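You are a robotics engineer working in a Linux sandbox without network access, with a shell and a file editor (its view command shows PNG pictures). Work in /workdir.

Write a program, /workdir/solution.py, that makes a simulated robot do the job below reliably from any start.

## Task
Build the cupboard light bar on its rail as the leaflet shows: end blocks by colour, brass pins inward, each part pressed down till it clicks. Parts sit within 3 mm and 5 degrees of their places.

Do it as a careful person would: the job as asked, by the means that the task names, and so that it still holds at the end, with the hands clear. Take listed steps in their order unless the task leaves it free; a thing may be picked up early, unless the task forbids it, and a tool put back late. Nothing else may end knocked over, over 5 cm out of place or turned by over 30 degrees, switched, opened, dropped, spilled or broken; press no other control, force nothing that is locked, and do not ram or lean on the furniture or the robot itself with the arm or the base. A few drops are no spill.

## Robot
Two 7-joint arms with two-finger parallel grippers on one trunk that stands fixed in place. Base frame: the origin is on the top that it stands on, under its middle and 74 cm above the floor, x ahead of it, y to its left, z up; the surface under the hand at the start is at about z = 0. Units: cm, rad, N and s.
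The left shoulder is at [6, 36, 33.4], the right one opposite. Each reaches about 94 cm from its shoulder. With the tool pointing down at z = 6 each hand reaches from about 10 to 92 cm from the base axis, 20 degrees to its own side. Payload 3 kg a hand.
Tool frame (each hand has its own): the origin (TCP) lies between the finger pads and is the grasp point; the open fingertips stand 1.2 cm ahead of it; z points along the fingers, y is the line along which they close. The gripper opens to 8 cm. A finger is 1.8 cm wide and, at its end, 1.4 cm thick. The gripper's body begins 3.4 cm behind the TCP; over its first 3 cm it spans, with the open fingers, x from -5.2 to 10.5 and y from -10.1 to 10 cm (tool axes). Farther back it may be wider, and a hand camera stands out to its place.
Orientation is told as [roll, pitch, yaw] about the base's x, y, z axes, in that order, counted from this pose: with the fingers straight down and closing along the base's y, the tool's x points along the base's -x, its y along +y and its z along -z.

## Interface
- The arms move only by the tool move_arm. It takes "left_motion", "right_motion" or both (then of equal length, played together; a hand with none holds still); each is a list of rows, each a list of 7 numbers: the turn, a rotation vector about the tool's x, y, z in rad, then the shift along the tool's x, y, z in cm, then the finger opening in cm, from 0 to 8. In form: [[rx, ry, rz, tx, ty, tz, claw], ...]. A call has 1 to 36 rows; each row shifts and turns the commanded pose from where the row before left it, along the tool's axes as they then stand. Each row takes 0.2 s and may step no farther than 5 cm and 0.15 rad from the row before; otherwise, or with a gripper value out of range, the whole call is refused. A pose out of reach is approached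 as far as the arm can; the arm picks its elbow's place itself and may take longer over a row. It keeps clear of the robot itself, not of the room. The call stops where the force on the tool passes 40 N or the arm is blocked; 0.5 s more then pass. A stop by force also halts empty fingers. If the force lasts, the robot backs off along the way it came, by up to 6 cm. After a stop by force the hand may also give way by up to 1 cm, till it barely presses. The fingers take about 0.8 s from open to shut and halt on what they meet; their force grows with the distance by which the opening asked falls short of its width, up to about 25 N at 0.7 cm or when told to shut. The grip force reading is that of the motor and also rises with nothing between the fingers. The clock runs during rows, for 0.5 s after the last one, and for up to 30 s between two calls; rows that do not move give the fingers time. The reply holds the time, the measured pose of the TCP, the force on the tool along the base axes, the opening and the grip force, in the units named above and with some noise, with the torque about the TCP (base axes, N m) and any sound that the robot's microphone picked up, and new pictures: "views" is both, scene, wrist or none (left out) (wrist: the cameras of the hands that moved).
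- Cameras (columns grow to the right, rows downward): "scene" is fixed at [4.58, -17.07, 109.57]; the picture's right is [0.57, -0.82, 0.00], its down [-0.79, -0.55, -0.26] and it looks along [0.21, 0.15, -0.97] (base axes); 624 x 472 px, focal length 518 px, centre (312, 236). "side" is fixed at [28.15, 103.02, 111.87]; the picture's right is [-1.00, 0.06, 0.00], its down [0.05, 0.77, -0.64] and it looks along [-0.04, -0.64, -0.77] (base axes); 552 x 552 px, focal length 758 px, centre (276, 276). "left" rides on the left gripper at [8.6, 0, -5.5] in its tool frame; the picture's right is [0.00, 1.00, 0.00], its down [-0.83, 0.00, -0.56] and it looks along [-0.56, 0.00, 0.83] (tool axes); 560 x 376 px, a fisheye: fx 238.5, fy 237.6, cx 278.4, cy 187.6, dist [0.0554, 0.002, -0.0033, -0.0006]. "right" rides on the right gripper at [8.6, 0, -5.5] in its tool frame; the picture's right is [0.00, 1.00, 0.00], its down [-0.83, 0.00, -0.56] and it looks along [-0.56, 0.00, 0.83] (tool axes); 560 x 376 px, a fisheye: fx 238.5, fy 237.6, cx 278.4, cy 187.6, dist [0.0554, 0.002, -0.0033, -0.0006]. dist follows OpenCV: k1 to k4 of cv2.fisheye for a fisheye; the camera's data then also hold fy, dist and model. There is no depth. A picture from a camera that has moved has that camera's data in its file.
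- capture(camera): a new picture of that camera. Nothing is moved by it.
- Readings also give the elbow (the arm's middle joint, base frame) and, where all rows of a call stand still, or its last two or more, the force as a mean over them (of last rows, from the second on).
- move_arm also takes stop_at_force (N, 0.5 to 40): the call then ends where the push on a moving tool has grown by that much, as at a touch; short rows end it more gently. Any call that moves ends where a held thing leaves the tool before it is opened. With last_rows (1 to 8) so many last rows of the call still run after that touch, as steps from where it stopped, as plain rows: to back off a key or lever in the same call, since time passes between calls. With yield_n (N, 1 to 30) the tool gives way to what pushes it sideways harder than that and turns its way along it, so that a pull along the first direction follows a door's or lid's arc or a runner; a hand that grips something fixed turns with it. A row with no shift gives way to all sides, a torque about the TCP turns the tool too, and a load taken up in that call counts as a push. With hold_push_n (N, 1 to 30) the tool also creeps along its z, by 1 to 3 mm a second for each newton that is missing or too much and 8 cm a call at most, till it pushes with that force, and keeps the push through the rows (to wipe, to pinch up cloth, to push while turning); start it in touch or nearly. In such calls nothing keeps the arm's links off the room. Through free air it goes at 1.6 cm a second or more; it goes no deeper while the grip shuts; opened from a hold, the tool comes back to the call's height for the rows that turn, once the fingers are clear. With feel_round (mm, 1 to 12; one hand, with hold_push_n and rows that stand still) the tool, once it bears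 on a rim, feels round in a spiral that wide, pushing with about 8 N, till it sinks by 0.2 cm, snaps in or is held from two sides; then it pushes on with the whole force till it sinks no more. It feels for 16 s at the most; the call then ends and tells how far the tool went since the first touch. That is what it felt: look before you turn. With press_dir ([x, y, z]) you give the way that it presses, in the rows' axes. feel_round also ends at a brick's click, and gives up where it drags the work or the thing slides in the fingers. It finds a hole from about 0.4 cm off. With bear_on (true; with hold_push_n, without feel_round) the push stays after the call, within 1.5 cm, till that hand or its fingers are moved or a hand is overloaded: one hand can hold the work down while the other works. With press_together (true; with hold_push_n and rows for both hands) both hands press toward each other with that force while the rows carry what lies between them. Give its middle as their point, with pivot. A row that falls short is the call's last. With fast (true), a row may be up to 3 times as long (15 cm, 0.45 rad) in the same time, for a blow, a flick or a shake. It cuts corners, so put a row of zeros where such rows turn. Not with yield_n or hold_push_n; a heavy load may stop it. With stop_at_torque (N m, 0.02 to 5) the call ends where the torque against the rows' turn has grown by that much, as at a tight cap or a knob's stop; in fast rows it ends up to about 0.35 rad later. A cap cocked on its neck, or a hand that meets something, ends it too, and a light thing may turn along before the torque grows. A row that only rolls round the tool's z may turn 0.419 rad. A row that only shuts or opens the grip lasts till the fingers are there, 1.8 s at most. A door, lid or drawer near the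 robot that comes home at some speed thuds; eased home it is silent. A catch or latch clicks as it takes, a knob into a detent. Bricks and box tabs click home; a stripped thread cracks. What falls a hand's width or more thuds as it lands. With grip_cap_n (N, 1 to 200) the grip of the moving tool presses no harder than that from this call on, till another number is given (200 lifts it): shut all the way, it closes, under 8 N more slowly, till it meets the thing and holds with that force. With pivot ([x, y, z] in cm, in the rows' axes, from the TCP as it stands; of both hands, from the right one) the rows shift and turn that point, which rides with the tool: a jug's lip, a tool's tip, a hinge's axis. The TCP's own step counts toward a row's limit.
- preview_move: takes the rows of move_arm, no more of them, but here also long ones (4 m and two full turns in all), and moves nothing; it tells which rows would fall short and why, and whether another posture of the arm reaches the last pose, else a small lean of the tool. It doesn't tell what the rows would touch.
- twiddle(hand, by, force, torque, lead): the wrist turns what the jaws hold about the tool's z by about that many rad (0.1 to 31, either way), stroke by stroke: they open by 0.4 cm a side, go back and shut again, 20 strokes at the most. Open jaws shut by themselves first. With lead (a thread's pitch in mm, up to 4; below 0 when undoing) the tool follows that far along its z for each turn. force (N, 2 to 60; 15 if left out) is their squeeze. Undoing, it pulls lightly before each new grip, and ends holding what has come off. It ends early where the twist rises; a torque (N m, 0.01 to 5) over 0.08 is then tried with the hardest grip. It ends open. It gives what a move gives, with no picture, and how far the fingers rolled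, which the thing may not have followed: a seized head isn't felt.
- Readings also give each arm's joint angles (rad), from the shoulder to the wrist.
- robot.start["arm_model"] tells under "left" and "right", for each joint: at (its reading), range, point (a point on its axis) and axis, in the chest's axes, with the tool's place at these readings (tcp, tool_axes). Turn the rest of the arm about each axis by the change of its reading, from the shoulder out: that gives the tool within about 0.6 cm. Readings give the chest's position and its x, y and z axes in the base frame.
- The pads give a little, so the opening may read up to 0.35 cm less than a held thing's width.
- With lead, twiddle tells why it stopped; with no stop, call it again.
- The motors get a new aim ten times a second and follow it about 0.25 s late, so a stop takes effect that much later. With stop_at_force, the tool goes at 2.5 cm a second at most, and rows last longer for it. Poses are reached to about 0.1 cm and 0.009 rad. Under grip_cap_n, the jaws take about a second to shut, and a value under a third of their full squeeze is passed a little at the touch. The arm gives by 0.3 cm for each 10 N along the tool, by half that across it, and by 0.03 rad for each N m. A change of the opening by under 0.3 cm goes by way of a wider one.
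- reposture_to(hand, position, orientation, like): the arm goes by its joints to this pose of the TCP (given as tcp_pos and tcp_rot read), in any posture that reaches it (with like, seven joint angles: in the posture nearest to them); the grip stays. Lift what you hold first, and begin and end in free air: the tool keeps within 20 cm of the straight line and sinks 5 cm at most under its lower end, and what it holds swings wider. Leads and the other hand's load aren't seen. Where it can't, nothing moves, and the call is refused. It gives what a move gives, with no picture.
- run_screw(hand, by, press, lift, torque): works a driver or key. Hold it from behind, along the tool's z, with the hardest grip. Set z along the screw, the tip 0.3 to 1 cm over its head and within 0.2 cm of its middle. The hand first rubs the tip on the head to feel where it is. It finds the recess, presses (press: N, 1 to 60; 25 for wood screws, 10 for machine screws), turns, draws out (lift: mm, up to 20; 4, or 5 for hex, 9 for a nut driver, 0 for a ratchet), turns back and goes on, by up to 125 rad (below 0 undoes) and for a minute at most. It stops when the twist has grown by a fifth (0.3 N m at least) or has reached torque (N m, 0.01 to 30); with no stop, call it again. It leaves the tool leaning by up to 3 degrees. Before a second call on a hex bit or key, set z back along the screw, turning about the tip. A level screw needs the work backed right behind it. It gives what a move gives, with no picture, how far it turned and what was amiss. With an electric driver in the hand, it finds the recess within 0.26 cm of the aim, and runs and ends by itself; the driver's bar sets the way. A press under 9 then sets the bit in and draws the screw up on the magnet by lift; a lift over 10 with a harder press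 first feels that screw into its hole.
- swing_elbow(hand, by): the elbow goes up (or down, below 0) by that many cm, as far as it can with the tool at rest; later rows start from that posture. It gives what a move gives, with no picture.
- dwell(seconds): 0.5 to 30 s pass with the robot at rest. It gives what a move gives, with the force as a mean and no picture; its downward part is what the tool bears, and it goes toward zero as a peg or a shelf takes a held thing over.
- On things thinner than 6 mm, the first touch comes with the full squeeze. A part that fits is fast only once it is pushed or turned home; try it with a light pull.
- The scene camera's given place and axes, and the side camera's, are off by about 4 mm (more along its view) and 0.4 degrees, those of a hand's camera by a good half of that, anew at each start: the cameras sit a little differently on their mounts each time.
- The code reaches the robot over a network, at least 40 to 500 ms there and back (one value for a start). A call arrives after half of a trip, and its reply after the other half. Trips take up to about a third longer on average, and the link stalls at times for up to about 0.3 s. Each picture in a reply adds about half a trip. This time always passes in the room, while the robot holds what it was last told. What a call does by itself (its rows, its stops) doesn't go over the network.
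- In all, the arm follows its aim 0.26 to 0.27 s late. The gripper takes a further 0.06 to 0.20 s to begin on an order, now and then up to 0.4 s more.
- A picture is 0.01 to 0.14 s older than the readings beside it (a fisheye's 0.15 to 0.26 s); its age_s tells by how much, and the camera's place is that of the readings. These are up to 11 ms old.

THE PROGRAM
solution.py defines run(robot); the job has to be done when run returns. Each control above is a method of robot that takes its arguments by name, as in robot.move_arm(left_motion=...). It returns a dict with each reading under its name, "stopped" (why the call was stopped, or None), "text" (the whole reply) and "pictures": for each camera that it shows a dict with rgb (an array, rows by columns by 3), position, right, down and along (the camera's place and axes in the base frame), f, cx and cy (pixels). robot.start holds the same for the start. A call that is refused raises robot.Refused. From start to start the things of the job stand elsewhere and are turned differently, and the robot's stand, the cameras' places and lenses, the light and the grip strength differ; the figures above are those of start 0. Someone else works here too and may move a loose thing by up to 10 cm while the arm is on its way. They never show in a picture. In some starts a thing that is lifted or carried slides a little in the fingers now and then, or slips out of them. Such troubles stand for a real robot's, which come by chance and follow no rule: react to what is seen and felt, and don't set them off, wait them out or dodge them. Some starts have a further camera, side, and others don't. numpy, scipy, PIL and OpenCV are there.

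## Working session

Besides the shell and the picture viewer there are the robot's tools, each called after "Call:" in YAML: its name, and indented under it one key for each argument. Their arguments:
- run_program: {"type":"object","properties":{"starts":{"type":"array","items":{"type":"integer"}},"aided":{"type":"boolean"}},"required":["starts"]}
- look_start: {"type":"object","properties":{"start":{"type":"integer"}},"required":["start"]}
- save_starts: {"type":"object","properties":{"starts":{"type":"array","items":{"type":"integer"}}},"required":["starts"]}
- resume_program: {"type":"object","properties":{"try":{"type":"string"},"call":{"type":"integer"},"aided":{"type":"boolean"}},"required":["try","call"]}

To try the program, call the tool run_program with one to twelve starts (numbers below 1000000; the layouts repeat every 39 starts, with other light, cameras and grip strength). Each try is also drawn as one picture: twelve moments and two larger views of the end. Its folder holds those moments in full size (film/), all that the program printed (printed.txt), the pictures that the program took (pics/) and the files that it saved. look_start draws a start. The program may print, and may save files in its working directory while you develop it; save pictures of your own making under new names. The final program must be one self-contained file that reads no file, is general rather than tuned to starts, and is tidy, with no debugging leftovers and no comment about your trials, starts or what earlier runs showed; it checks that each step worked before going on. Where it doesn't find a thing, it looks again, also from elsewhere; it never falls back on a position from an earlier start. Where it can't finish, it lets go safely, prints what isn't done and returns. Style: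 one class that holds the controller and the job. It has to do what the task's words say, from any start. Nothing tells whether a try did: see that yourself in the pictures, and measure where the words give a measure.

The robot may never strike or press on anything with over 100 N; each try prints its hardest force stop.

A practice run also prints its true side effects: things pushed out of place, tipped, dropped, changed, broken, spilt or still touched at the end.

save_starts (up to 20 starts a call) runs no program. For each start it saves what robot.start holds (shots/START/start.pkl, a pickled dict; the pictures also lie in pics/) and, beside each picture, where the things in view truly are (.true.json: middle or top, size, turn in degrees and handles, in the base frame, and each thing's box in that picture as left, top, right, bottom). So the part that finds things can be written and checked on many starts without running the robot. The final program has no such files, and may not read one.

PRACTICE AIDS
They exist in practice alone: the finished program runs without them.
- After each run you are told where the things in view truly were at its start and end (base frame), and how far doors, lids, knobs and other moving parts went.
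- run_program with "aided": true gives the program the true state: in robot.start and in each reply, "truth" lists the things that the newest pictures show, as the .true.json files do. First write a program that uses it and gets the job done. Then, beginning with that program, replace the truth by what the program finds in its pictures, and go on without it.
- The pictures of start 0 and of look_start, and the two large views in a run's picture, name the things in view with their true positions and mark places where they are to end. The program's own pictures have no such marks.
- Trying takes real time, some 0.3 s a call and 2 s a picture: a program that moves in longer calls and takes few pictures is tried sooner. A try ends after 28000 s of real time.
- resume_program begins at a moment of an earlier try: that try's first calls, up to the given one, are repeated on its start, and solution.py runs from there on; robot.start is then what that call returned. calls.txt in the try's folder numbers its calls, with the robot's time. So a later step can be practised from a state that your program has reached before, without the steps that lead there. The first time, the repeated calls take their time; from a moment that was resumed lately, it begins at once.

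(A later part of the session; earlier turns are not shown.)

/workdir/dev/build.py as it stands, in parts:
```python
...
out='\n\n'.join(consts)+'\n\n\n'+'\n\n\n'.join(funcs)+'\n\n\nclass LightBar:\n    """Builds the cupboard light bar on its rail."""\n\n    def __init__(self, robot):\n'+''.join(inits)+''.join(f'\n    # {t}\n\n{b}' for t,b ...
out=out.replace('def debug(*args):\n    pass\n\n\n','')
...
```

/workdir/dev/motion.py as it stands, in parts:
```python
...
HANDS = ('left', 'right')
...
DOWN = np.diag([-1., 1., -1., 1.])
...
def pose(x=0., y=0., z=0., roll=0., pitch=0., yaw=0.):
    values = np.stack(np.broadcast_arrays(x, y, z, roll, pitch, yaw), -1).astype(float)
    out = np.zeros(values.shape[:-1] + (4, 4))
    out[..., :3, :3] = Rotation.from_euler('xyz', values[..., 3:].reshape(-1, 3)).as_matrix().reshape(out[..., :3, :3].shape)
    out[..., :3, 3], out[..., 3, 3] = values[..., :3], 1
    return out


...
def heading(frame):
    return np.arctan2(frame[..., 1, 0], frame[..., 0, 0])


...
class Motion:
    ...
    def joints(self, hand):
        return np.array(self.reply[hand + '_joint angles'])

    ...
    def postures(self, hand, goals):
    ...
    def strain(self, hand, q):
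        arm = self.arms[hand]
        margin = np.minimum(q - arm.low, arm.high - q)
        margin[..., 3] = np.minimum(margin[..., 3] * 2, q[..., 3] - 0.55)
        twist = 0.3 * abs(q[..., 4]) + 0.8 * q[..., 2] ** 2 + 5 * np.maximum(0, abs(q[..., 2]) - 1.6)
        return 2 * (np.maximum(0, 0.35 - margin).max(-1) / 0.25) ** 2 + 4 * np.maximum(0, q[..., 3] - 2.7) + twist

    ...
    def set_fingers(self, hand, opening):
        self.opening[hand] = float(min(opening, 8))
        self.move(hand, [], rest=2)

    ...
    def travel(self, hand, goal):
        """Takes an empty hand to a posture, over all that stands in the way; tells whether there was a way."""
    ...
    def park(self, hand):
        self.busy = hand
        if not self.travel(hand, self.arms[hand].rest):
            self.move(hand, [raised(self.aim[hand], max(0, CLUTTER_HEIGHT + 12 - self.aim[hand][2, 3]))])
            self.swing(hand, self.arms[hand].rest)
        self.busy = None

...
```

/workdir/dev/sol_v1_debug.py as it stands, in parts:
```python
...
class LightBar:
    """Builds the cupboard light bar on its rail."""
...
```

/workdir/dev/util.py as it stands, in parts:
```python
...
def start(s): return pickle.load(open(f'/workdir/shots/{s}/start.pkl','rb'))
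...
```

```bash
cd /workdir; cat dev/tplan.py dev/replay.py dev/util.py dev/base.py dev/z2.py dev/z6.py dev/z1.py; ls shots | head -50; ls runs/014_start12
```

```text
"""Plans whole jobs on saved surveys, without the robot."""
import os,pickle,sys,time,glob
from replay import *
def prepared(n):
    fs=sorted(glob.glob(f'/workdir/runs/*_start{n}/001_survey.pkl'))
    f=f'/tmp/prep{n}.pkl'
    if fs:
        d=pickle.load(open(fs[-1],'rb')); m=Job(SimpleNamespace(start=d['start']))
        if not os.path.exists(f) or os.path.getmtime(f)<os.path.getmtime(fs[-1]):
            m,V,d=load(fs[-1]); m.map_room(V)
            pickle.dump({k:getattr(m,k) for k in('rail','loose','wall','field','corner')},open(f,'wb'))
    else:
        d=util.survey(n); m=Job(SimpleNamespace(start=d['start']))
    vars(m).update(pickle.load(open(f,'rb'))); m.reply=d['views'][0]['read']; m.aim={h:m.tool(h) for h in HANDS}; return m
def show(tag,p,t0):
    g=np.linalg.inv(p.thing.pose)@p.pick@DOWN
    print('  ',tag,p.thing.kind,p.thing.pose[:2,3].round(0),'->',p.goal[:2,3].round(0),p.hand,'cost %.1f'%p.cost,'grip',g[:3,3].round(1),Rotation.from_matrix(g[:3,:3]).as_euler('xyz').round(2),'q',p.posture.round(1),'%.1fs'%(time.time()-t0))
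def go(m,p,Q):
    h=p.hand; m.opening[h]=p.width+.9
    if m.busy not in(None,h) and not m.way(m.busy,Q[m.busy],m.arms[m.busy].rest): print('   NO WAY to park',m.busy,Q[m.busy])
    for o in HANDS:
        if o!=h: Q[o]=m.arms[o].rest
    w=m.way(h,Q[h],p.posture)
    if not w: print('   NO WAY',h,Q[h],p.posture)
    drop=p.goal@p.grip
    Q[h]=m.follow(h,p.posture[None],np.array([p.pick,*p.route,drop,raised(drop,3),raised(drop,5.5)]))[0][0,-1]; m.busy=h
if __name__=='__main__':
  for n in map(int,sys.argv[1:]):
    m=prepared(n); print(n,len(m.loose),'rail cost',m.rail_cost(m.rail.pose[None])); Q={h:m.arms[h].rest for h in HANDS}; T0=time.time()
    B=m.better_rail_pose()
    if B is not None:
        print('  better',B[:2,3]-m.rail.pose[:2,3],heading(B)-heading(m.rail.pose),m.rail_cost(B[None])); ghost=SimpleNamespace(kind='rail',pose=B)
        for part in m.loose:
            if m.box_gap(ghost,apply(part.pose,m.outline(part.kind))).min()<1.5:
                t0=time.time(); p=next(m.shifting_plans([part],ghost),None)
                if p: show('clear',p,t0); go(m,p,Q); part.pose=p.goal
                else: print('  CANNOT clear',part.kind,part.pose[:2,3])
        t0=time.time(); p=next(m.plans([m.rail],B[None],0,True),None)
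        if p: show('drag',p,t0); go(m,p,Q)
        else: print('  CANNOT drag')
        m.rail.pose=B
    for kind in PLACES:
        for _ in range(12):
            parts=[p for p in m.loose if p.kind==kind]
            if not parts: break
            t0=time.time(); p=next(m.mounting_plans(parts),None)
            if p and p.cost>12 and not getattr(p.thing,'shifted',0):
                p2=next(m.shifting_plans([p.thing],m.rail),None)
                if p2 and p2.cost<p.cost: show('prefer shift to %.0f'%p.cost,p2,t0); go(m,p2,Q); p2.thing.pose=p2.goal; p2.thing.shifted=1; continue
            if p:
                if p.cost>10: show('mount',p,t0)
                go(m,p,Q); m.loose=[x for x in m.loose if x is not p.thing]; p.thing.place=np.linalg.inv(m.rail.pose)@p.goal; m.seated.append(p.thing); continue
            p=next(m.shifting_plans(parts,m.rail),None)
            if p: show('shift',p,t0); go(m,p,Q); p.thing.pose=p.goal
            else: print('  CANNOT',kind,[x.pose[:2,3].round(1) for x in parts]); break
    print('  %.0f s'%(time.time()-T0))
import sys,time,pickle,glob,copy; sys.path.insert(0,'/workdir/dev')
from job import *; import util
from tclose import draw
np.set_printoptions(suppress=True,precision=2,linewidth=170)
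def rv(T): return np.degrees(Rotation.from_matrix(T[:3,:3]).as_rotvec())
def load(run,n=None):
    f=run if n is None else glob.glob(f'/workdir/runs/{run}/{n:03d}_*.pkl')[0]
    d=pickle.load(open(f,'rb')); m=Job(SimpleNamespace(start=d['start'])); vars(m).update(d['state']); V=[]
    for v in d['views']:
        m.reply=v['read']; V.append(m.view_of(v['cam'],dict(v['pic'],rgb=cv2.imdecode(v['pic']['rgb'],1))))
    m.aim={h:m.tool(h) for h in HANDS}
    return m,V,d
if __name__=='__main__':
    ims=[]
    for a in sys.argv[2:]:
        m,V,d=load(sys.argv[1],int(a)); t=d['thing']
        S=4; im=draw(m,V[0],[m.rail,t] if t is not m.rail else [t],S); c=(m.project(V[0],t.pose[None,:3,3])[0]*S).astype(int)
        ims.append(np.pad(im,((400,400),(400,400),(0,0)))[c[1]+400-260:c[1]+400+260,c[0]+400-230:c[0]+400+230])
    util.sheet(ims,4,'a.png')
import numpy as np, cv2, pickle, json
from PIL import Image
def load(f):
    if f.endswith('.pkl'): return pickle.load(open(f,'rb'))['pic']
    d=json.load(open(f[:-4]+'.json')); d['rgb']=np.array(Image.open(f).convert('RGB')); return d
def project(c,P):
    P=np.asarray(P,float); d=P-np.asarray(c['position'])
    x=d@np.asarray(c['right']); y=d@np.asarray(c['down']); z=d@np.asarray(c['along'])
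    if c.get('model')=='fisheye':
        r=np.hypot(x,y)+1e-12; th=np.arctan2(r,z); k=c['dist']; t2=th*th
        td=th*(1+t2*(k[0]+t2*(k[1]+t2*(k[2]+t2*k[3]))))
        return np.stack([c['cx']+c['f']*td*x/r,c['cy']+c['fy']*td*y/r],-1)
    return np.stack([c['cx']+c['f']*x/z,c['cy']+c['f']*y/z],-1)
def ray(c,uv):
    uv=np.asarray(uv,float)
    x=(uv[...,0]-c['cx'])/c['f']; y=(uv[...,1]-c['cy'])/c.get('fy',c['f']); z=np.ones_like(x)
    if c.get('model')=='fisheye':
        td=np.hypot(x,y)+1e-12; th=td.copy(); k=c['dist']
        for _ in range(10):
            t2=th*th; th=td/(1+t2*(k[0]+t2*(k[1]+t2*(k[2]+t2*k[3]))))
        x,y,z=np.sin(th)*x/td,np.sin(th)*y/td,np.cos(th)
    return x[...,None]*np.asarray(c['right'])+y[...,None]*np.asarray(c['down'])+z[...,None]*np.asarray(c['along'])
def onz(c,uv,z):
    r=ray(c,uv); p=np.asarray(c['position']); return p+r*((z-p[2])/r[...,2])[...,None]
def plane(c,o,ex,ey,w,h,res):
    u=(np.arange(int(w/res))+.5)*res-w/2; v=(np.arange(int(h/res))+.5)*res-h/2
    P=np.asarray(o,float)+u[None,:,None]*np.asarray(ex,float)+v[:,None,None]*np.asarray(ey,float)
    uv=project(c,P).astype(np.float32)
    return cv2.remap(c['rgb'],uv[...,0],uv[...,1],cv2.INTER_CUBIC)
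def sheet(ims,cols,name,gain=1.0):
    h=max(i.shape[0] for i in ims); w=max(i.shape[1] for i in ims)
    W=np.zeros((h*((len(ims)+cols-1)//cols),w*cols,3),np.uint8)
    for j,i in enumerate(ims):
        if i.ndim==2: i=np.dstack([i]*3)
        W[(j//cols)*h:(j//cols)*h+i.shape[0],(j%cols)*w:(j%cols)*w+i.shape[1]]=np.clip(i*gain,0,255)
    Image.fromarray(W).save(name)
def grid(im,w,h,res,step=1.0):
    im=im.copy()
    for u in np.arange(-int(w/2/step),int(w/2/step)+1)*step:
        x=int(round((u+w/2)/res-.5)); cv2.line(im,(x,0),(x,10),(0,255,0),1); cv2.putText(im,'%g'%u,(x+2,22),0,0.4,(0,255,0))
        for v in np.arange(-int(h/2/step),int(h/2/step)+1)*step:
            y=int(round((v+h/2)/res-.5)); cv2.circle(im,(x,y),1,(0,255,0),-1)
    return im
def top(c,x,y,z,yaw,w,h,res=0.02,g=True):
    a=np.radians(yaw); ex=[np.cos(a),np.sin(a),0]; ey=[np.sin(a),-np.cos(a),0]
    im=plane(c,[x,y,z],ex,ey,w,h,res)
    return grid(im,w,h,res) if g else im
import glob
def start(s): return pickle.load(open(f'/workdir/shots/{s}/start.pkl','rb'))
def truth(s):
    th={}
    for f in glob.glob(f'/workdir/shots/{s}/pics/*.true.json'):
        for t in json.load(open(f))['things']: th[(t['name'],tuple(t['centre']))]=t
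    return list(th.values())
def survey(n):
    f=sorted(glob.glob(f'/workdir/runs/*_start{n}/survey.pkl'))[-1]; d=pickle.load(open(f,'rb'))
    for v in d['views']: v['pic']['rgb']=cv2.imdecode(v['pic']['rgb'],1)
    return d
import numpy as np, cv2, pickle, math, time
from scipy.spatial.transform import Rotation as Rot
R0=np.diag([-1.,1.,-1.])
def ori(yaw,pitch=0,roll=0):
    return Rot.from_euler('xyz',[roll,pitch,yaw]).as_matrix()@R0
class B:
    def __init__(s,robot):
        s.r=robot; s.last=robot.start; s.n=0
        s.cmd={h:s.pose(h) for h in('left','right')}
    def pose(s,h):
        return np.array(s.last[h+'_tcp_pos'],float), Rot.from_euler('xyz',s.last[h+'_tcp_rot']).as_matrix()@R0
    def rows(s,h,way,step=4.0,turn=0.14):
        p,R=s.cmd[h]; rows=[]
        for q,Q,c in way:
            q=np.array(q,float)
            rv=Rot.from_matrix(R.T@Q).as_rotvec()
            n=max(1,int(np.ceil(max(np.linalg.norm(q-p)/step,np.linalg.norm(rv)/turn))))
            d=(q-p)/n
            for i in range(n):
                rows.append([*(rv/n),*(R.T@d),min(8,max(0,c))])
                R=R@Rot.from_rotvec(rv/n).as_matrix()
            p=q
        s.cmd[h]=(p,R)
        return [[float(x) for x in r] for r in rows]
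    def go(s,h,way,views='none',step=4.0,still=0,tag='',**kw):
        rows=s.rows(h,way,step)
        rows+= [[0,0,0,0,0,0,rows[-1][6]]]*still
        while rows:
            s.last=s.r.move_arm(**{h+'_motion':rows[:36]},views=views if len(rows)<=36 else 'none',**kw); rows=rows[36:]
            if s.last['stopped'] or 'out of reach' in s.last['text']: 
                s.show(h,tag); s.cmd[h]=s.pose(h); return s.last
        s.show(h,tag)
        return s.last
    def show(s,h,tag=''):
        l=s.last; p,R=s.pose(h); q,Q=s.cmd[h]
        extra=[x for x in l['text'].split('\n') if not x.startswith(('left_','right_','chest','time','left joints','right joints','truth'))]
        print(tag,'t',l['time'],l[h+'_tcp_pos'],'err',np.round(p-q,2),np.round(Rot.from_matrix(R@Q.T).as_rotvec(),3),'F',l.get(h+'_mean force',l[h+'_force']),'op',l[h+'_opening'],l[h+'_finger_force'],l['stopped'] or '',extra or '')
    def keep(s,name,cam):
        pickle.dump({'pic':s.last['pictures'][cam],'read':{k:v for k,v in s.last.items() if k!='pictures'}},open(name+'.pkl','wb'))
    def truth(s,name,near):
        c=[t for t in s.last['truth'] if t['name']==name]
        return min(c,key=lambda t:np.hypot(t['centre'][0]-near[0],t['centre'][1]-near[1])) if c else None
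from replay import *
m,V,d=load('011_start4',1)
R=m.rail
m.seated=[]; m.mounts={k:np.eye(4) for k in m.mounts}
step=.4
grid = np.dstack(np.meshgrid(np.arange(0, 70, step), np.arange(-90, 120, step), indexing='ij'))
top = m.top_view(V[:3], grid, 0.6)
ends=[]
for colour in (RED, BLUE):
    image = cv2.GaussianBlur(top[..., colour], (0, 0), 1.2 / step)
    peaks = (image > 0.2) & (image == ndimage.maximum_filter(image, 9))
    o=np.argsort(-image[peaks])[:6]; print(grid[peaks][o],image[peaks][o]); ends.append(grid[peaks][o])
for red, blue in product(*ends):
    L=np.linalg.norm(blue - red)
    if abs(L-45.3)<3:
        r=SimpleNamespace(kind='rail', pose=pose(*(red + blue) / 2, yaw=np.arctan2(*(blue - red)[::-1])))
        m.fit([r],V[:3],(1,.6,.3)); print(L,r.pose[:2,3],r.support)
        m.fit([r],V[:3],(1,.6,.3),calibrate=('scene',)+HANDS); print(L,r.pose[:2,3],r.support)
m,V,d=load('011_start4',45)
print(len(m.loose),[(p.kind,p.pose[:2,3],p.score,p.support) for p in m.loose])
m.map_room(V)
H=((m.field<0)*np.arange(1,m.field.shape[2]+1)).max(2)*CELL
im=cv2.applyColorMap(np.uint8(H/30*255),cv2.COLORMAP_TURBO)[...,::-1].copy(); im[H==0]=60
cells=m.corner+CELL*np.moveaxis(np.indices(m.field.shape[:2]+(1,)),0,-1)[:,:,0]
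for t in m.loose+[m.rail]: im[m.box_gap(t,cells)<0]=255
im[m.body_gap(cells)<0]=(255,0,255)
ims=[cv2.resize(im[::-1,::-1],None,fx=4,fy=4,interpolation=0)]
ims+=[np.uint8(np.clip(v.rgb*1.3,0,255)) for v in V if v.frame[1,3]>35 and v.frame[2,3]<45]
W=np.zeros((ims[0].shape[0]+376*2,1700,3),np.uint8); W[:ims[0].shape[0],:ims[0].shape[1]]=ims[0]
for j,i in enumerate(ims[1:7]): W[ims[0].shape[0]+(j//3)*376:][:376,(j%3)*560:(j%3)*560+560]=i
util.Image.fromarray(W).save('a.png')
from replay import *
KIND={'light rail':'rail','lamp module':'lamp','power block':'power block','sensor block':'sensor block','link piece':'link','opal cover':'cover'}
for run in sys.argv[1:]:
    m,V,d=load(run,1); n=int(run.split('start')[1])%39; m.mounts={k:np.eye(4) for k in m.mounts}; m.loose=[]
    r=m.find_rail(V[:3]); print(run,'rail',r and r.support); m.fit([m.rail],V,(1,.6,.3),calibrate=('scene',)); y=m.rail.pose[1,3]
    P=m.find_parts(V,(0,y-55),(m.wall,y+55),1); T=util.truth(n)
    for p in P:
        e=min((p.pose[:2,3]-t['centre'][:2] for t in T if KIND[t['name']]==p.kind),key=np.linalg.norm)
        print('  %12s %.2f %.2f'%(p.kind,p.score,p.support),e,p.pose[:2,3] if np.linalg.norm(e)>.3 else '')
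    print({k:(M[:3,3],rv(M)) for k,M in m.mounts.items()})
from replay import *
def wire(m,v,frame,lo,hi,im,S,o,col):
    C=np.array(list(product(*zip(lo,hi))))
    for i in range(8):
        for j in range(i):
            if (C[i]!=C[j]).sum()==1:
                P=m.project(v,apply(frame,np.linspace(C[i],C[j],14)))
                for p in P: cv2.circle(im,tuple(np.rint((p+.5-o)*S-.5).astype(int)),1,col,-1)
ims=[]
for a in sys.argv[2:]:
    m,V,d=load(sys.argv[1],int(a)); v=V[0]; t=d['thing']; m.mounts[v.camera]=d['mount']
    P=m.tool(v.camera)@d['held']; S=4
    c=m.project(v,apply(P,np.array([[0,0,1.3]])))[0].astype(int); o=c-(75,85)
    im=cv2.resize(np.clip(v.rgb[o[1]:o[1]+150,o[0]:o[0]+150]*1.4,0,255).astype(np.uint8),None,fx=S,fy=S,interpolation=cv2.INTER_CUBIC)
    l,w,h=SIZE[t.kind]
    im2=im.copy(); wire(m,v,P,(-l,-w,0),(l,w,h),im2,S,o,(0,255,0)); wire(m,v,P,(-l,-w+.3,0),(l,w-.3,h-.3),im2,S,o,(255,0,0)); ims+=[im,im2]
util.sheet(ims[::2]+ims[1::2],len(ims)//2,'a.png')
0
1
10
11
12
13
14
15
16
17
18
19
2
20
21
22
23
24
25
26
27
28
29
3
30
31
32
33
34
35
36
37
38
4
5
6
7
8
9
001_survey.pkl
002_pre.pkl
003_meas.pkl
004_meas.pkl
005_pre.pkl
006_meas.pkl
007_meas.pkl
008_pre.pkl
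009_survey.pkl
010_pre.pkl
011_meas.pkl
012_meas.pkl
013_survey.pkl
014_survey.pkl
calls.txt
film
film.png
log.txt
pics
printed.txt
solution.py
```

View /workdir/start0/pics/000_side.png

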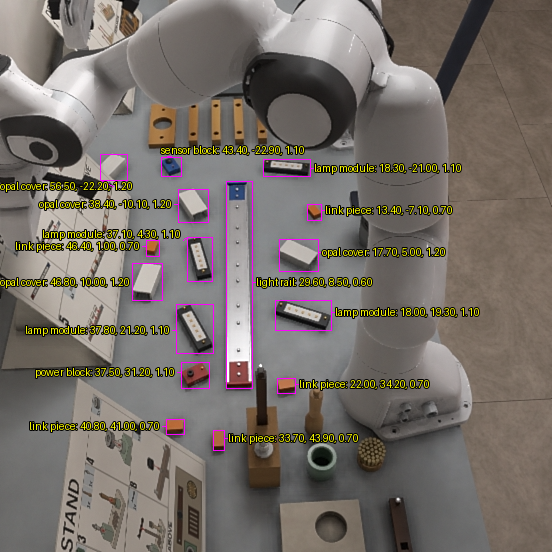

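```bash
cd /workdir; grep -c SEATED runs/014*/log.txt; grep -h "pop\|LOOSE\|NO WAY" runs/014*/log.txt | cut -c1-220 | head -30; grep "SETBACK" runs/014*/log.txt | cut -c1-200
```

```text
runs/014_start1/log.txt:10
runs/014_start10/log.txt:3
runs/014_start11/log.txt:15
runs/014_start12/log.txt:3
runs/014_start13/log.txt:15
runs/014_start14/log.txt:2
runs/014_start2/log.txt:15
runs/014_start3/log.txt:15
runs/014_start5/log.txt:10
runs/014_start7/log.txt:15
runs/014_start8/log.txt:3
runs/014_start9/log.txt:15
  meas #19 rail 0.94 [ 0.02 -0.01] -0.00 | firm 0.76 [-0.01 -0.  ] | loose 0.97 [0.02 0.12] 0.7 LOOSE op 2.69
  meas #23 rail 0.91 [-0.26 -0.11] -0.07 | firm 0.52 [-0.55 -0.02] | loose 0.86 [-0.02 -0.65] 3.4 LOOSE op 1.7
  meas #18 rail 0.95 [0.01 0.01] 0.07 | firm 0.71 [-0.08 -0.05] | loose 1.00 [0.06 0.14] -1.1 LOOSE op 2.72
  821 REPLY ['the right tool went since the first touch: [-0.1, -0.04, 0.02]', 'heard: pop, pop, pop, snap', 'stopped in row 3 (right hand): it sank and bears again, or is held from two sides; the commanded pose is now t
  912 REPLY ['the left tool went since the first touch: [0.06, -0.04, 0.02]', 'heard: pop, pop, snap', 'stopped in row 3 (left hand): it sank and bears again, or is held from two sides; the commanded pose is now the meas
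  meas #16 rail 0.94 [ 0.19 -0.02] -0.00 | firm 0.45 [-0.05 -0.02] | loose 0.91 [0.16 0.21] -1.3 LOOSE op 2.72
  meas #17 rail 0.88 [-0.05 -0.01] 0.02 | firm 0.68 [-0.07  0.  ] | loose 0.95 [0.12 0.17] -0.2 LOOSE op 2.72
  694 REPLY ['the left tool went since the first touch: [0.03, 0.01, 0.02]', 'heard: pop, pop, snap', 'stopped in row 3 (left hand): it sank and bears again, or is held from two sides; the commanded pose is now the measu
  851 REPLY ['the right tool went since the first touch: [-0.01, 0.03, 0.0]', 'heard: pop']
  1048 REPLY ['the left tool went since the first touch: [0.08, 0.12, 0.01]', 'heard: pop, snap', 'stopped in row 3 (left hand): it sank and bears again, or is held from two sides; the commanded pose is now the measured 
  1102 REPLY ['the left tool went since the first touch: [-0.05, -0.02, 0.02]', 'heard: pop, snap', 'stopped in row 3 (left hand): it sank and bears again, or is held from two sides; the commanded pose is now the measure
  767 REPLY ['the right tool went since the first touch: [-0.04, 0.12, 0.0]', 'heard: pop, pop']
  793 REPLY ['the right tool went since the first touch: [0.01, -0.06, 0.0]', 'heard: pop, snap', 'stopped in row 3 (right hand): it sank and bears again, or is held from two sides; the commanded pose is now the measured
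  886 REPLY ['the left tool went since the first touch: [0.01, -0.07, 0.0]', 'heard: pop, snap', 'stopped in row 3 (left hand): it sank and bears again, or is held from two sides; the commanded pose is now the measured o
  meas #20 rail 0.88 [ 0.   -0.01] -0.00 | firm 0.59 [-0.11  0.01] | loose 0.93 [0.05 0.09] 0.6 LOOSE op 2.72
  meas #33 rail 0.56 [-0.16 -0.06] -0.43 | firm 0.66 [-0.34  0.06] | loose 1.00 [-0.22 -0.41] 6.4 LOOSE op 1.67
  633 REPLY ['heard: pop', "stopped in row 14 (right hand): the force on the tool changed by as much as was asked; the commanded pose now lies on the row's line, as far along as the tool g"]
  848 REPLY ['the right tool went since the first touch: [0.03, 0.05, 0.0]', 'heard: pop']
  874 REPLY ['the right tool went since the first touch: [-0.01, 0.08, 0.0]', 'heard: pop']
  969 REPLY ['the right tool went since the first touch: [-0.01, -0.04, 0.02]', 'heard: pop, snap', 'stopped in row 3 (right hand): it sank and bears again, or is held from two sides; the commanded pose is now the measur
  meas #19 rail 0.95 [-0.01  0.01] 0.02 | firm 0.61 [-0.09 -0.03] | loose 0.92 [0.08 0.16] -1.4 LOOSE op 2.7
  934 REPLY ['the left tool went since the first touch: [-0.59, -0.32, -0.21]', 'heard: pop, pop, snap', 'stopped in row 3 (left hand): it sank and bears again, or is held from two sides; the commanded pose is now the me
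  1025 REPLY ['the left tool went since the first touch: [-0.09, 0.01, 0.01]', 'heard: pop, snap', 'stopped in row 3 (left hand): it sank and bears again, or is held from two sides; the commanded pose is now the measured
  meas #56 rail 0.90 [-0.09 -0.13] 1.09 | firm 0.47 [0.21 0.01] | loose 0.80 [-0.19 -0.1 ] 4.5 LOOSE op 3.49
  meas #57 rail 0.79 [-0.01  0.02] -0.55 | firm 0.51 [0.26 0.02] | loose 0.79 [-0.19 -0.14] 4.4 LOOSE op 3.49
runs/014_start1/log.txt:  472 SETBACK there is no way to take the link left (array([ 29.03, -18.39,   9.25]), 2.59)
runs/014_start1/log.txt:  557 SETBACK there is no way to take the link left (array([43.06,  1.52, 33.73]), 8.02)
runs/014_start1/log.txt:  665 SETBACK there is no way to take the link left (array([43.06,  1.5 , 33.76]), 8.02)
runs/014_start10/log.txt:  111 SETBACK the lamp is not in the hand right (array([37.84,  3.7 ,  5.99]), 0.01)
runs/014_start10/log.txt:  310 SETBACK there is no way to take the lamp right (array([28.61, 24.18,  7.79]), 3.64)
runs/014_start10/log.txt:  375 SETBACK there is no way to take the lamp right (array([ 42.71, -12.81,  33.75]), 7.98)
runs/014_start10/log.txt:  459 SETBACK there is no way to take the lamp right (array([ 42.74, -12.81,  33.84]), 7.98)
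runs/014_start11/log.txt:  199 SETBACK the lamp is not where it was right (array([36.61, 11.21,  7.26]), 3.63)
runs/014_start11/log.txt:  576 SETBACK the link lies another way round left (array([ 36.  , -10.18,   7.34]), 2.63)
runs/014_start12/log.txt:  182 SETBACK the lamp is not in the hand left (array([38.73, 27.15,  6.21]), 0.0)
runs/014_start12/log.txt:  305 SETBACK no lamp is in sight right (array([27.83, 18.21,  8.03]), 3.65)
runs/014_start12/log.txt:  368 SETBACK no lamp is in sight right (array([ 41.54, -20.25,  33.8 ]), 8.0)
runs/014_start12/log.txt:  450 SETBACK no lamp is in sight right (array([ 41.54, -20.29,  33.73]), 8.0)
runs/014_start13/log.txt:  596 SETBACK the cover is not where it was right (array([10.64,  7.81,  7.72]), 4.43)
runs/014_start14/log.txt:  106 SETBACK the lamp is not in the hand right (array([36.04,  2.3 ,  5.93]), 0.0)
runs/014_start14/log.txt:  255 SETBACK there is no way to take the lamp right (array([29.42, 13.55,  7.82]), 3.61)
runs/014_start14/log.txt:  316 SETBACK there is no way to take the lamp right (array([ 43.34, -13.59,  33.8 ]), 8.03)
runs/014_start14/log.txt:  396 SETBACK there is no way to take the lamp right (array([ 43.33, -13.53,  33.77]), 8.03)
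runs/014_start3/log.txt:  413 SETBACK the fingers met something left (array([40.49, 26.68,  3.55]), 2.64)
runs/014_start5/log.txt:  518 SETBACK the link lies another way round right (array([35.95, 25.13,  7.31]), 2.61)
runs/014_start5/log.txt:  652 SETBACK the arm did not get through right (array([13.89, 24.18,  7.27]), 2.63)
runs/014_start5/log.txt:  747 SETBACK the arm did not get through right (array([14.01, 24.38,  7.95]), 7.96)
runs/014_start5/log.txt:  839 SETBACK the arm did not get through right (array([14.09, 24.36,  7.89]), 7.96)
runs/014_start7/log.txt:  149 SETBACK the lamp is not where it was left (array([43.7, 38.4,  7.2]), 3.71)
runs/014_start8/log.txt:  110 SETBACK the lamp is not in the hand right (array([37.97,  2.62,  5.89]), 0.0)
runs/014_start8/log.txt:  301 SETBACK the arm did not get through right (array([12.38, 17.13, 10.17]), 3.65)
runs/014_start8/log.txt:  391 SETBACK the arm did not get through right (array([15.15, 16.71,  9.48]), 8.03)
runs/014_start8/log.txt:  480 SETBACK the arm did not get through right (array([15.24, 16.78,  9.47]), 8.03)
runs/014_start9/log.txt:  106 SETBACK the lamp is not in the hand left (array([33.3 , 58.36,  5.83]), 0.0)
runs/014_start9/log.txt:  499 SETBACK the link is not in the hand right (array([37.27, 17.08,  6.05]), 0.02)
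runs/014_start9/log.txt:  593 SETBACK the link is not where it was right (array([33.12, 15.46,  7.41]), 2.75)
```

```bash
cd /workdir; cut -c1-230 runs/014_start12/log.txt; grep -n -B3 -A3 "left the tool" runs/014_start{8,9,10,14}/log.txt | cut -c1-260
```

```text
66 survey #1 views 14 found 15 kept 15 seated 0 wall 74.0 rail [27.58 11.82] 89.3 sup 0.75 goal False cpu 28
66 plan lamp [40.2 -1.6] -> [27.4 -3.2  0.5] right cost 3.4 grip [0.  0.  1.8] [ 0.  0. -0.] q [ 1.1  0.3 -0.3  2.4  0.2  0.4  0.3]
  pre #2 sup 1.00 [0.06 0.02] -0.0
  meas #3 rail 0.80 [ 0.03 -0.02] -0.04 | firm 0.92 [-0.08  0.03] | loose 0.97 [ 0.02 -0.3 ] -0.2  op 2.69
  meas #4 rail 0.54 [0.04 0.02] 0.03 | firm 0.95 [-0.09  0.05] | loose 0.97 [ 0.01 -0.32] -0.2  op 2.69
  before None [0.01 0.04 0.92]  [-1.2, 0.0, 0.1]
  122 heard snap
  press 12 [-0.03  0.06  0.29] CLICK [1.1, -0.3, 0.5]
  125 SEATED lamp 1
125 plan lamp [35.4 13.8] -> [27.5  6.9  0.5] right cost 1.3 grip [0.  0.  1.8] [-0.  0.  0.] q [ 1.   0.5  0.1  2.1 -0.1  0.5 -0.8]
  pre #5 sup 1.00 [0.02 0.05] -0.1
  meas #6 rail 0.97 [-0.05  0.06] -0.04 | firm 0.93 [-0.04  0.02] | loose 0.93 [-0.06  0.09] -0.1  op 2.73
  meas #7 rail 0.95 [ 0.02 -0.01] -0.09 | firm 0.88 [-0.01  0.05] | loose 0.89 [-0.03  0.06] -0.1  op 2.73
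  before None [-0.03 -0.04  0.88]  [-0.1, 0.8, -0.2]
  155 heard snap
  press 12 [-0.04  0.01  0.02] CLICK [0.2, -0.3, 0.9]
  158 SEATED lamp 2
158 plan lamp [46.4 34.2] -> [27.6 16.9  0.5] left cost 6.6 grip [0. 0. 2.] [-0.    0.25 -0.  ] q [ 0.4  0.2 -0.3  2.7  1.   0.3  1.1]
  pre #8 sup 0.98 [-0.01 -0.  ] -0.1
  182 REPLY ['stopped in row 13 (left hand): the held thing left the tool; the commanded pose is now the measured one']
  182 SETBACK the lamp is not in the hand left (array([38.73, 27.15,  6.21]), 0.0)
248 survey #9 views 14 found 12 kept 12 seated 2 wall 76.5 rail [27.55 11.8 ] 89.3 sup 0.82 goal False cpu 62
248 plan lamp [11.5  2.9] -> [27.6 16.8  0.5] right cost 10.1 grip [ 1.5 -0.   2. ] [0.   0.25 0.  ] q [ 1.4  0.2  0.1  2.5 -0.   0.6 -0. ]
  pre #10 sup 1.00 [0.03 0.07] -0.1
  meas #11 rail 0.94 [-0.03  0.03] -0.02 | firm 0.97 [0.03 0.04] | loose 0.97 [0.03 0.08] 0.0  op 2.74
  meas #12 rail 0.93 [ 0.   -0.01] -0.07 | firm 0.96 [0.02 0.04] | loose 0.97 [0.   0.06] 0.3  op 2.74
  before None [-0.04  0.01  0.81]  [-1.1, 0.3, -0.7]
  302 heard snap
  press 12 [-0.02  0.03  0.02] CLICK [-0.7, -0.3, 0.7]
  305 SEATED lamp 3
  305 SETBACK no lamp is in sight right (array([27.83, 18.21,  8.03]), 3.65)
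368 survey #13 views 14 found 11 kept 11 seated 3 wall 76.5 rail [27.5  11.73] 89.2 sup 0.83 goal False cpu 87
  368 SETBACK no lamp is in sight right (array([ 41.54, -20.25,  33.8 ]), 8.0)
450 survey #14 views 14 found 11 kept 11 seated 3 wall 76.5 rail [27.5  11.74] 89.2 sup 0.84 goal False cpu 109
  450 SETBACK no lamp is in sight right (array([ 41.54, -20.29,  33.73]), 8.0)
runs/014_start8/log.txt-1-65 survey #1 views 14 found 15 kept 15 seated 0 wall 74.5 rail [28.48  5.52] -90.0 sup 0.74 goal False cpu 36
runs/014_start8/log.txt-2-65 plan lamp [37.8  2.9] -> [28.5 -9.5  0.5] right cost 4.1 grip [0.  0.  1.8] [0. 0. 0.] q [ 1.   0.4 -0.1  2.4  0.1  0.4 -0.4]
runs/014_start8/log.txt-3-  pre #2 sup 1.00 [0.02 0.03] -0.1
runs/014_start8/log.txt:4:  110 REPLY ['stopped in row 2 (right hand): the held thing left the tool; the commanded pose is now the measured one']
runs/014_start8/log.txt-5-  110 SETBACK the lamp is not in the hand right (array([37.97,  2.62,  5.89]), 0.0)
runs/014_start8/log.txt-6-171 survey #3 views 14 found 15 kept 15 seated 0 wall 75.0 rail [28.48  5.52] -90.0 sup 0.75 goal False cpu 68
runs/014_start8/log.txt-7-171 plan lamp [40.1  2.1] -> [28.5 -9.5  0.5] right cost 4.2 grip [0.  0.  1.8] [ 0.  0. -0.] q [ 0.9  0.4 -0.1  2.4  0.1  0.4 -0.4]
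--
runs/014_start9/log.txt-1-66 survey #1 views 14 found 15 kept 15 seated 0 wall 75.0 rail [29.15 45.48] -87.6 sup 0.75 goal False cpu 29
runs/014_start9/log.txt-2-66 plan lamp [36.2 57.2] -> [28.5 60.5  0.5] left cost 4.5 grip [0.  0.  1.8] [0.   0.   3.14] q [-0.7  0.1  0.1  2.8 -0.   0.2 -2.2]
runs/014_start9/log.txt-3-  pre #2 sup 1.00 [-0.   -0.01] -0.0
runs/014_start9/log.txt:4:  106 REPLY ['stopped in row 12 (left hand): the held thing left the tool; the commanded pose is now the measured one']
runs/014_start9/log.txt-5-  106 SETBACK the lamp is not in the hand left (array([33.3 , 58.36,  5.83]), 0.0)
runs/014_start9/log.txt-6-168 survey #3 views 14 found 15 kept 15 seated 0 wall 75.0 rail [29.16 45.48] -87.6 sup 0.75 goal False cpu 59
runs/014_start9/log.txt-7-168 plan lamp [38.4 25.2] -> [29.8 30.5  0.5] right cost 5.2 grip [0.  0.  1.8] [-0.  0. -0.] q [ 1.1  0.8 -0.   1.6  0.   0.8  0.1]
--
runs/014_start9/log.txt-66-  478 SEATED link 7
runs/014_start9/log.txt-67-478 plan link [30.3 14.4] -> [29.9 25.4  1.9] right cost 5.7 grip [ 0. -0.  2.] [ 0.    0.25 -0.  ] q [ 1.2  0.5 -0.1  2.   0.   0.9 -0.2]
runs/014_start9/log.txt-68-  pre #27 sup 1.00 [0.1 0.1] -0.1
runs/014_start9/log.txt:69:  499 REPLY ['stopped in row 8 (right hand): the held thing left the tool; the commanded pose is now the measured one']
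runs/014_start9/log.txt-70-  499 SETBACK the link is not in the hand right (array([37.27, 17.08,  6.05]), 0.02)
runs/014_start9/log.txt-71-561 survey #28 views 14 found 8 kept 8 seated 7 wall 75.0 rail [29.2  45.33] -87.5 sup 0.79 goal False cpu 105
runs/014_start9/log.txt-72-561 plan link [33.1 15.2] -> [30.1 25.4  1.9] right cost 4.5 grip [ 0.  -0.   1.8] [0.   0.   3.14] q [ 0.6  0.6  0.5  2.1 -0.4  0.6 -3.1]
--
runs/014_start10/log.txt-1-71 survey #1 views 14 found 15 kept 15 seated 0 wall 74.5 rail [28.73 19.33] -88.0 sup 0.75 goal False cpu 29
runs/014_start10/log.txt-2-71 plan lamp [37.9  3.8] -> [29.2  4.3  0.5] right cost 2.7 grip [0.  0.  1.8] [0. 0. 0.] q [ 0.9  0.4  0.   2.4 -0.   0.4 -0.8]
runs/014_start10/log.txt-3-  pre #2 sup 1.00 [ 0.07 -0.02] -0.0
runs/014_start10/log.txt:4:  111 REPLY ['stopped in row 1 (right hand): the held thing left the tool; the commanded pose is now the measured one']
runs/014_start10/log.txt-5-  111 SETBACK the lamp is not in the hand right (array([37.84,  3.7 ,  5.99]), 0.01)
runs/014_start10/log.txt-6-178 survey #3 views 14 found 15 kept 15 seated 0 wall 74.5 rail [28.73 19.33] -88.0 sup 0.75 goal False cpu 59
runs/014_start10/log.txt-7-178 plan lamp [45.2 14.7] -> [29.3  4.3  0.5] right cost 4.8 grip [-0.  -0.   1.8] [-0.  0. -0.] q [ 1.1  0.7 -0.2  1.8  0.2  0.7  0.1]
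--
runs/014_start14/log.txt-1-68 survey #1 views 14 found 15 kept 15 seated 0 wall 74.5 rail [29.28 18.5 ] -89.4 sup 0.75 goal False cpu 28
runs/014_start14/log.txt-2-68 plan lamp [36.5  2.3] -> [29.4  3.5  0.5] right cost 2.7 grip [-0.   0.   1.8] [ 0.  0. -0.] q [ 0.9  0.3 -0.   2.4  0.   0.4 -0.7]
runs/014_start14/log.txt-3-  pre #2 sup 1.00 [0.02 0.04] 0.0
runs/014_start14/log.txt:4:  106 REPLY ['stopped in row 3 (right hand): the held thing left the tool; the commanded pose is now the measured one']
runs/014_start14/log.txt-5-  106 SETBACK the lamp is not in the hand right (array([36.04,  2.3 ,  5.93]), 0.0)
runs/014_start14/log.txt-6-168 survey #3 views 14 found 14 kept 14 seated 0 wall 75.0 rail [29.27 18.5 ] -89.4 sup 0.76 goal False cpu 57
runs/014_start14/log.txt-7-168 plan lamp [17.6 18. ] -> [29.4  3.5  0.5] right cost 4.3 grip [ 0.  -0.   1.8] [-0.  0. -0.] q [ 1.2  0.5  0.1  2.2 -0.1  0.5 -0.6]
```

```bash
cd /workdir; grep -n "plan link\|REPLY\|no way\|SETBACK" runs/014_start5/log.txt | cut -c1-420 | tail -12; grep -n "plan \|REPLY\|no way\|SETBACK" runs/014_start8/log.txt | cut -c1-420 | tail -12; tail -5 runs/014_start8/calls.txt | cut -c1-250; cat dev/gaps.py
```

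```text
90:644 plan link [11.3 25. ] -> [36.  23.1  0. ] right cost 30.5 grip [ 1.5 -1.1  2. ] [ 0.   -0.38  1.22] q [ 1.3  0.5  0.2  2.2  0.1  0.  -0.4]
91:  644 it found no way there; nothing moved
92:  652 REPLY ["right hand out of reach, approached as far as the arm can: row 29 (row 29: the arm would meet the robot's body; short by 0.5 cm and 0.105 rad)"]
93:  652 SETBACK the arm did not get through right (array([13.89, 24.18,  7.27]), 2.63)
95:720 plan link [11.3 25. ] -> [36.  23.1  0. ] right cost 30.6 grip [ 1.5 -1.1  2. ] [-0.   -0.38  1.22] q [ 1.3  0.5  0.1  2.2  0.1  0.  -0.4]
96:  720 it found no way there; nothing moved
97:  747 REPLY ["right hand out of reach, approached as far as the arm can: row 30 (row 30: the arm would meet the robot's body; short by 1.3 cm and 0.035 rad)"]
98:  747 SETBACK the arm did not get through right (array([14.01, 24.38,  7.95]), 7.96)
100:814 plan link [11.3 25. ] -> [36.  23.2  0. ] right cost 30.6 grip [ 1.5 -1.1  2. ] [-0.   -0.38  1.22] q [ 1.3  0.5  0.1  2.2  0.1  0.  -0.4]
101:  814 it found no way there; nothing moved
102:  839 REPLY ["right hand out of reach, approached as far as the arm can: row 30 (row 30: the arm would meet the robot's body; short by 1.1 cm and 0.017 rad)"]
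103:  839 SETBACK the arm did not get through right (array([14.09, 24.36,  7.89]), 7.96)
31:295 plan lamp [ 8.6 20.6] -> [38.  19.4  0. ] right cost 11.3 grip [-3.   0.   1.8] [0.   0.   0.35] q [ 1.   0.5  0.5  2.2 -0.5  0.5  0.9]
32:  295 it found no way there; nothing moved
33:  301 REPLY ['right hand out of reach, approached as far as the arm can: row 12 (row 12: the arm would meet the other arm; short by 1.6 cm and 0.035 rad)']
34:  301 SETBACK the arm did not get through right (array([12.38, 17.13, 10.17]), 3.65)
36:362 plan lamp [ 8.6 20.6] -> [38.  19.3  0. ] right cost 11.3 grip [-3.   0.   1.8] [0.   0.   0.35] q [ 1.   0.5  0.5  2.2 -0.5  0.5  0.8]
37:  362 it found no way there; nothing moved
38:  391 REPLY ['right hand out of reach, approached as far as the arm can: row 27 (row 27: the arm would meet the other arm; short by 0.4 cm and 0.017 rad)']
39:  391 SETBACK the arm did not get through right (array([15.15, 16.71,  9.48]), 8.03)
41:450 plan lamp [ 8.6 20.6] -> [38.  19.3  0. ] right cost 11.3 grip [-3.  -0.   1.8] [0.   0.   0.35] q [ 1.   0.5  0.5  2.2 -0.5  0.5  0.8]
42:  450 it found no way there; nothing moved
43:  480 REPLY ['right hand out of reach, approached as far as the arm can: row 27 (row 27: the arm would meet the other arm; short by 0.4 cm and 0.017 rad)']
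44:  480 SETBACK the arm did not get through right (array([15.24, 16.78,  9.47]), 8.03)
242 449.5 s move_arm
243 449.6 s capture
244 480.4 s move_arm
245 481.3 s reposture_to
246 485.1 s reposture_to
from tsight import *
def th(t): return SimpleNamespace(kind=KIND[t['name']],pose=pose(*t['centre'][:2],yaw=np.radians(t['yaw'])))
def rim(t):
    l,w,_=SIZE[t.kind]; s=np.linspace(-1,1,40)
    return apply(t.pose,np.vstack([np.c_[s*l,s*0+w*k,s*0+.5] for k in(1,-1)]+[np.c_[s*0+l*k,s*w,s*0+.5] for k in(1,-1)]))
m=SimpleNamespace(seated=[])
for n in range(39):
    T=[th(t) for t in util.truth(n)]; R=[t for t in T if t.kind=='rail'][0]; P=[t for t in T if t is not R]
    g=sorted(Sight.box_gap(m,R,rim(p)).min() for p in P)
    pp=sorted(Sight.box_gap(m,a,rim(b)).min() for i,a in enumerate(P) for b in P[:i])
    L=np.array([(np.linalg.inv(R.pose)@p.pose)[:2,3] for p in P]); W=np.array([p.pose[:2,3] for p in P])
    print(n,len(P),R.pose[:2,3],round(np.degrees(heading(R.pose))),'rail gap',np.round(g[:2],1),'part gap',np.round(pp[:2],1),'x',W[:,0].min(),W[:,0].max(),'y',W[:,1].min(),W[:,1].max())
```

View /workdir/runs/014_start8/film.png

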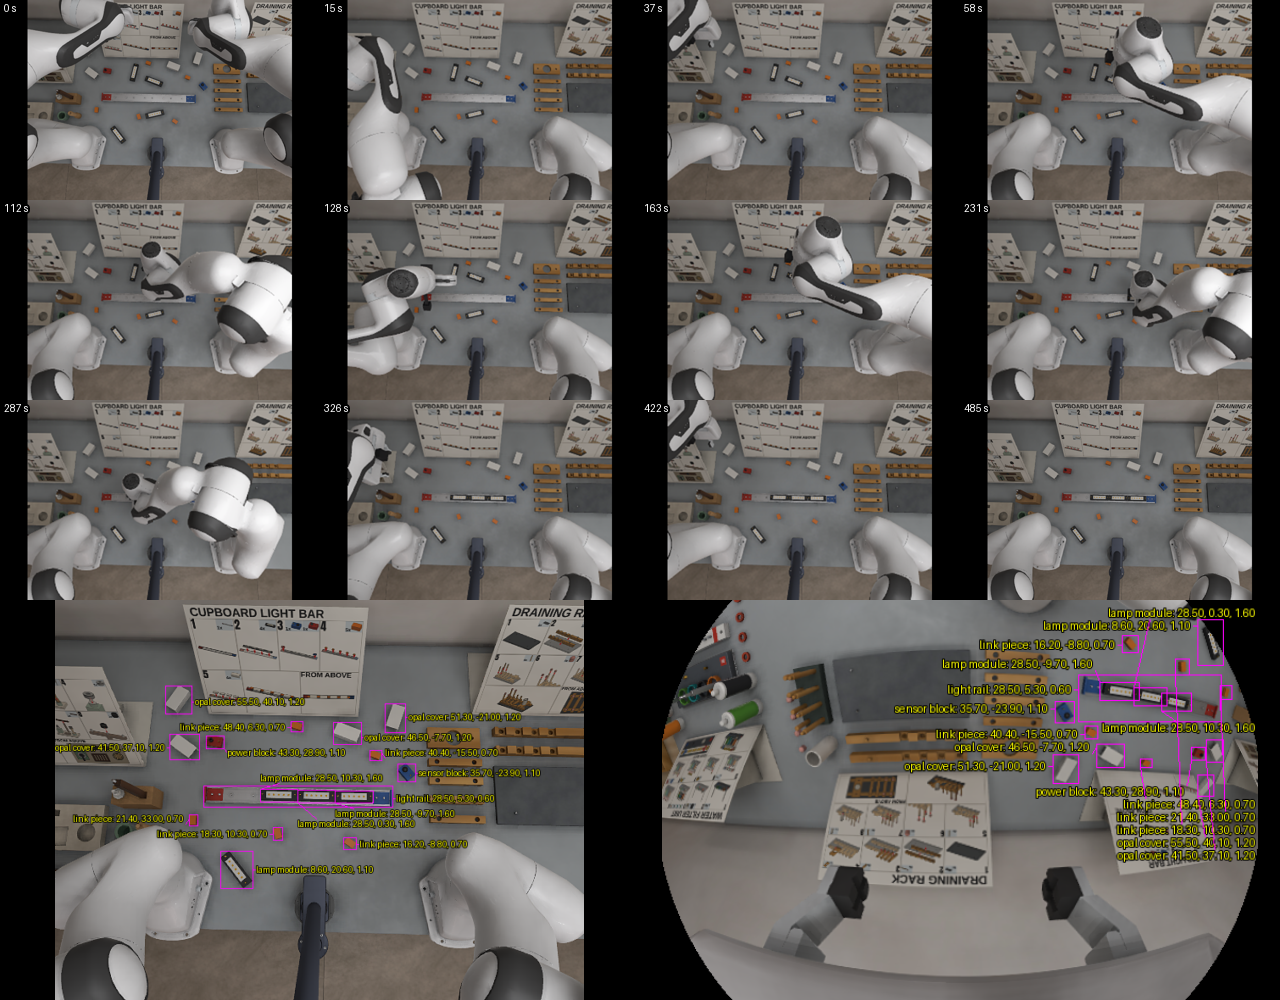

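```bash
cd /workdir/dev; cat > cal2.py <<'EOF'

def run(robot):
    import pickle, re
    m = LightBar(robot)
    for h in HANDS: m.park(h)
    rng = np.random.default_rng(0); out = []
    for hand, stage, n in (('right', (34, 8, 35), 900), ('left', (42, 40, 35), 400)):
        q, good = m.postures(hand, (pose(*stage) @ DOWN)[None])
        c = np.where(good, m.strain(hand, q), np.inf); q = q[c.argmin()]
        # wrist in the middle of its range
        q[6] = (m.arms[hand].low[6] + m.arms[hand].high[6]) / 2
        m.travel(hand, q); m.set_fingers(hand, 4)
        T0 = m.aim[hand]; y0 = heading(T0 @ DOWN)
        for i in range(n):
            mast = hand == 'right' and i % 4 == 0
            centre = np.array([0, 0.]) if mast else np.array([6, 36.])
            az = rng.uniform(-0.2, 1.3) if mast else rng.uniform(-1.5, 0.3) if hand == 'right' else rng.uniform(-1.4, 1.4)
            z = rng.choice([2, 2, 2, 4, 7.5, 7.5, 12, 18]); d = rng.uniform(-2.6, 2.6)
            pitch = rng.choice([0, 0, 0.25, 0.5, 0.7, 0.9, -0.2, -0.38]); roll = rng.choice([0, 0, 0, 0.15, -0.15])
            rs = np.linspace(25, 8, 33) if not mast else np.linspace(22, 5, 33)
            P = pose(centre[0] + rs * np.cos(az), centre[1] + rs * np.sin(az), z, roll, pitch, y0 + d) @ DOWN
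            path = [pose(*stage, 0, 0, y0 + d) @ DOWN, pose(*stage[:2], z, roll, pitch, y0 + d) @ DOWN, *P]
            rows = m.rows(hand, path, np.inf, np.inf)
            try: text = robot.preview_move(**{hand + '_motion': rows})['text']
            except robot.Refused as e: text = 'REFUSED ' + str(e)
            out.append(dict(hand=hand, mast=mast, path=np.array(path), q0=m.joints(hand), T0=T0, text=text, az=az, z=z, yaw=y0 + d, pitch=pitch, roll=roll))
        m.park(hand)
    pickle.dump(dict(start={k: v for k, v in robot.start.items() if k != 'pictures'}, out=out), open('cal.pkl', 'wb'))
    for o in out[:4]: print(o['text'][:500])
EOF
python build.py cal2.py
```

```text
1245 lines
```

Call:
run_program:
  starts: [8]

```text
start 8: the program ran to its end; ended at 181 s after 1309 calls; force stops 0; side effects: none; picture: runs/015_start8/film.png
truly, at the start (base frame, cm): light rail middle [28.5, 5.5, 0.6], turned -90.0 degrees; lamp module middle [8.6, 20.6, 1.1], turned 41.0 degrees; lamp module middle [42.7, 13.9, 1.1], turned 169.0 degrees; lamp module middle [37.8, 2.9, 1.1], turned -110.0 degrees; lamp module middle [19.8, 1.9, 1.1], turned -75.0 degrees; power block middle [43.3, 28.9, 1.1], turned -99.0 degrees; sensor block middle [35.7, -23.9, 1.1], turned 40.0 degrees; link piece middle [48.4, 6.3, 0.7], turned 72.0 degrees; link piece middle [21.4, 33.0, 0.7], turned -180.0 degrees; link piece middle [16.2, -8.8, 0.7], turned 56.0 degrees; link piece middle [40.4, -15.5, 0.7], turned 69.0 degrees; link piece middle [18.3, 10.3, 0.7], turned 19.0 degrees; opal cover middle [55.5, 40.1, 1.2], turned 150.0 degrees; opal cover middle [41.5, 37.1, 1.2], turned -125.0 degrees; opal cover middle [51.3, -21.0, 1.2], turned 162.0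 degrees; opal cover middle [46.5, -7.7, 1.2], turned -111.0 degrees
truly, at the end (base frame, cm): light rail middle [28.5, 5.5, 0.6], turned -90.0 degrees; lamp module middle [8.6, 20.6, 1.1], turned 41.0 degrees; lamp module middle [42.7, 13.9, 1.1], turned 169.0 degrees; lamp module middle [37.8, 2.9, 1.1], turned -110.0 degrees; lamp module middle [19.8, 1.9, 1.1], turned -75.0 degrees; power block middle [43.3, 28.9, 1.1], turned -99.0 degrees; sensor block middle [35.7, -23.9, 1.1], turned 40.0 degrees; link piece middle [48.4, 6.3, 0.7], turned 72.0 degrees; link piece middle [21.4, 33.0, 0.7], turned -180.0 degrees; link piece middle [16.2, -8.8, 0.7], turned 56.0 degrees; link piece middle [40.4, -15.5, 0.7], turned 69.0 degrees; link piece middle [18.3, 10.3, 0.7], turned 19.0 degrees; opal cover middle [55.5, 40.1, 1.2], turned 150.0 degrees; opal cover middle [41.5, 37.1, 1.2], turned -125.0 degrees; opal cover middle [51.3, -21.0, 1.2], turned 162.0 degrees; opal cover middle [46.5, -7.7, 1.2], turned -111.0 degrees
right hand would fall short: row 26, 27, 28, 29, 30, 31, 32, 33, 34, 35 (row 26: the arm would meet the robot's body; short by 0.5 cm and 0.0 rad; no clear posture reaches the last pose from here)
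right hand would fall short: row 5, 6, 7, 8, 9, 10, 11, 12, 13, 14, 15, 16, 17, 18, 19, 20, 21, 22, 23, 24, 25, 26, 27, 28, 29, 30, 31, 32, 33, 34, 35 (row 5: the arm would meet the robot's body; short by 0.4 cm and 0.0 rad; no clear posture reaches the last pose from here)
right hand would fall short: row 10, 11, 12, 13, 14, 15, 16, 17, 18, 19, 20, 21, 22, 23, 24, 25, 26, 27, 28, 29, 30, 31, 32, 33, 34, 35 (row 10: the arm would meet the robot's body; short by 0.7 cm and 0.0 rad; no clear posture reaches the last pose from here)
right hand would fall short: row 3, 4, 5, 6, 7, 8, 9, 10, 11, 12, 13, 14, 15, 16, 17, 18, 19, 20, 21, 22, 23, 24, 25, 26, 27, 28, 29, 30, 31, 32, 33, 34, 35 (row 3: the arm would meet the robot's body; short by 7.2 cm and 0.0 rad; no clear posture reaches the last pose from here)
```

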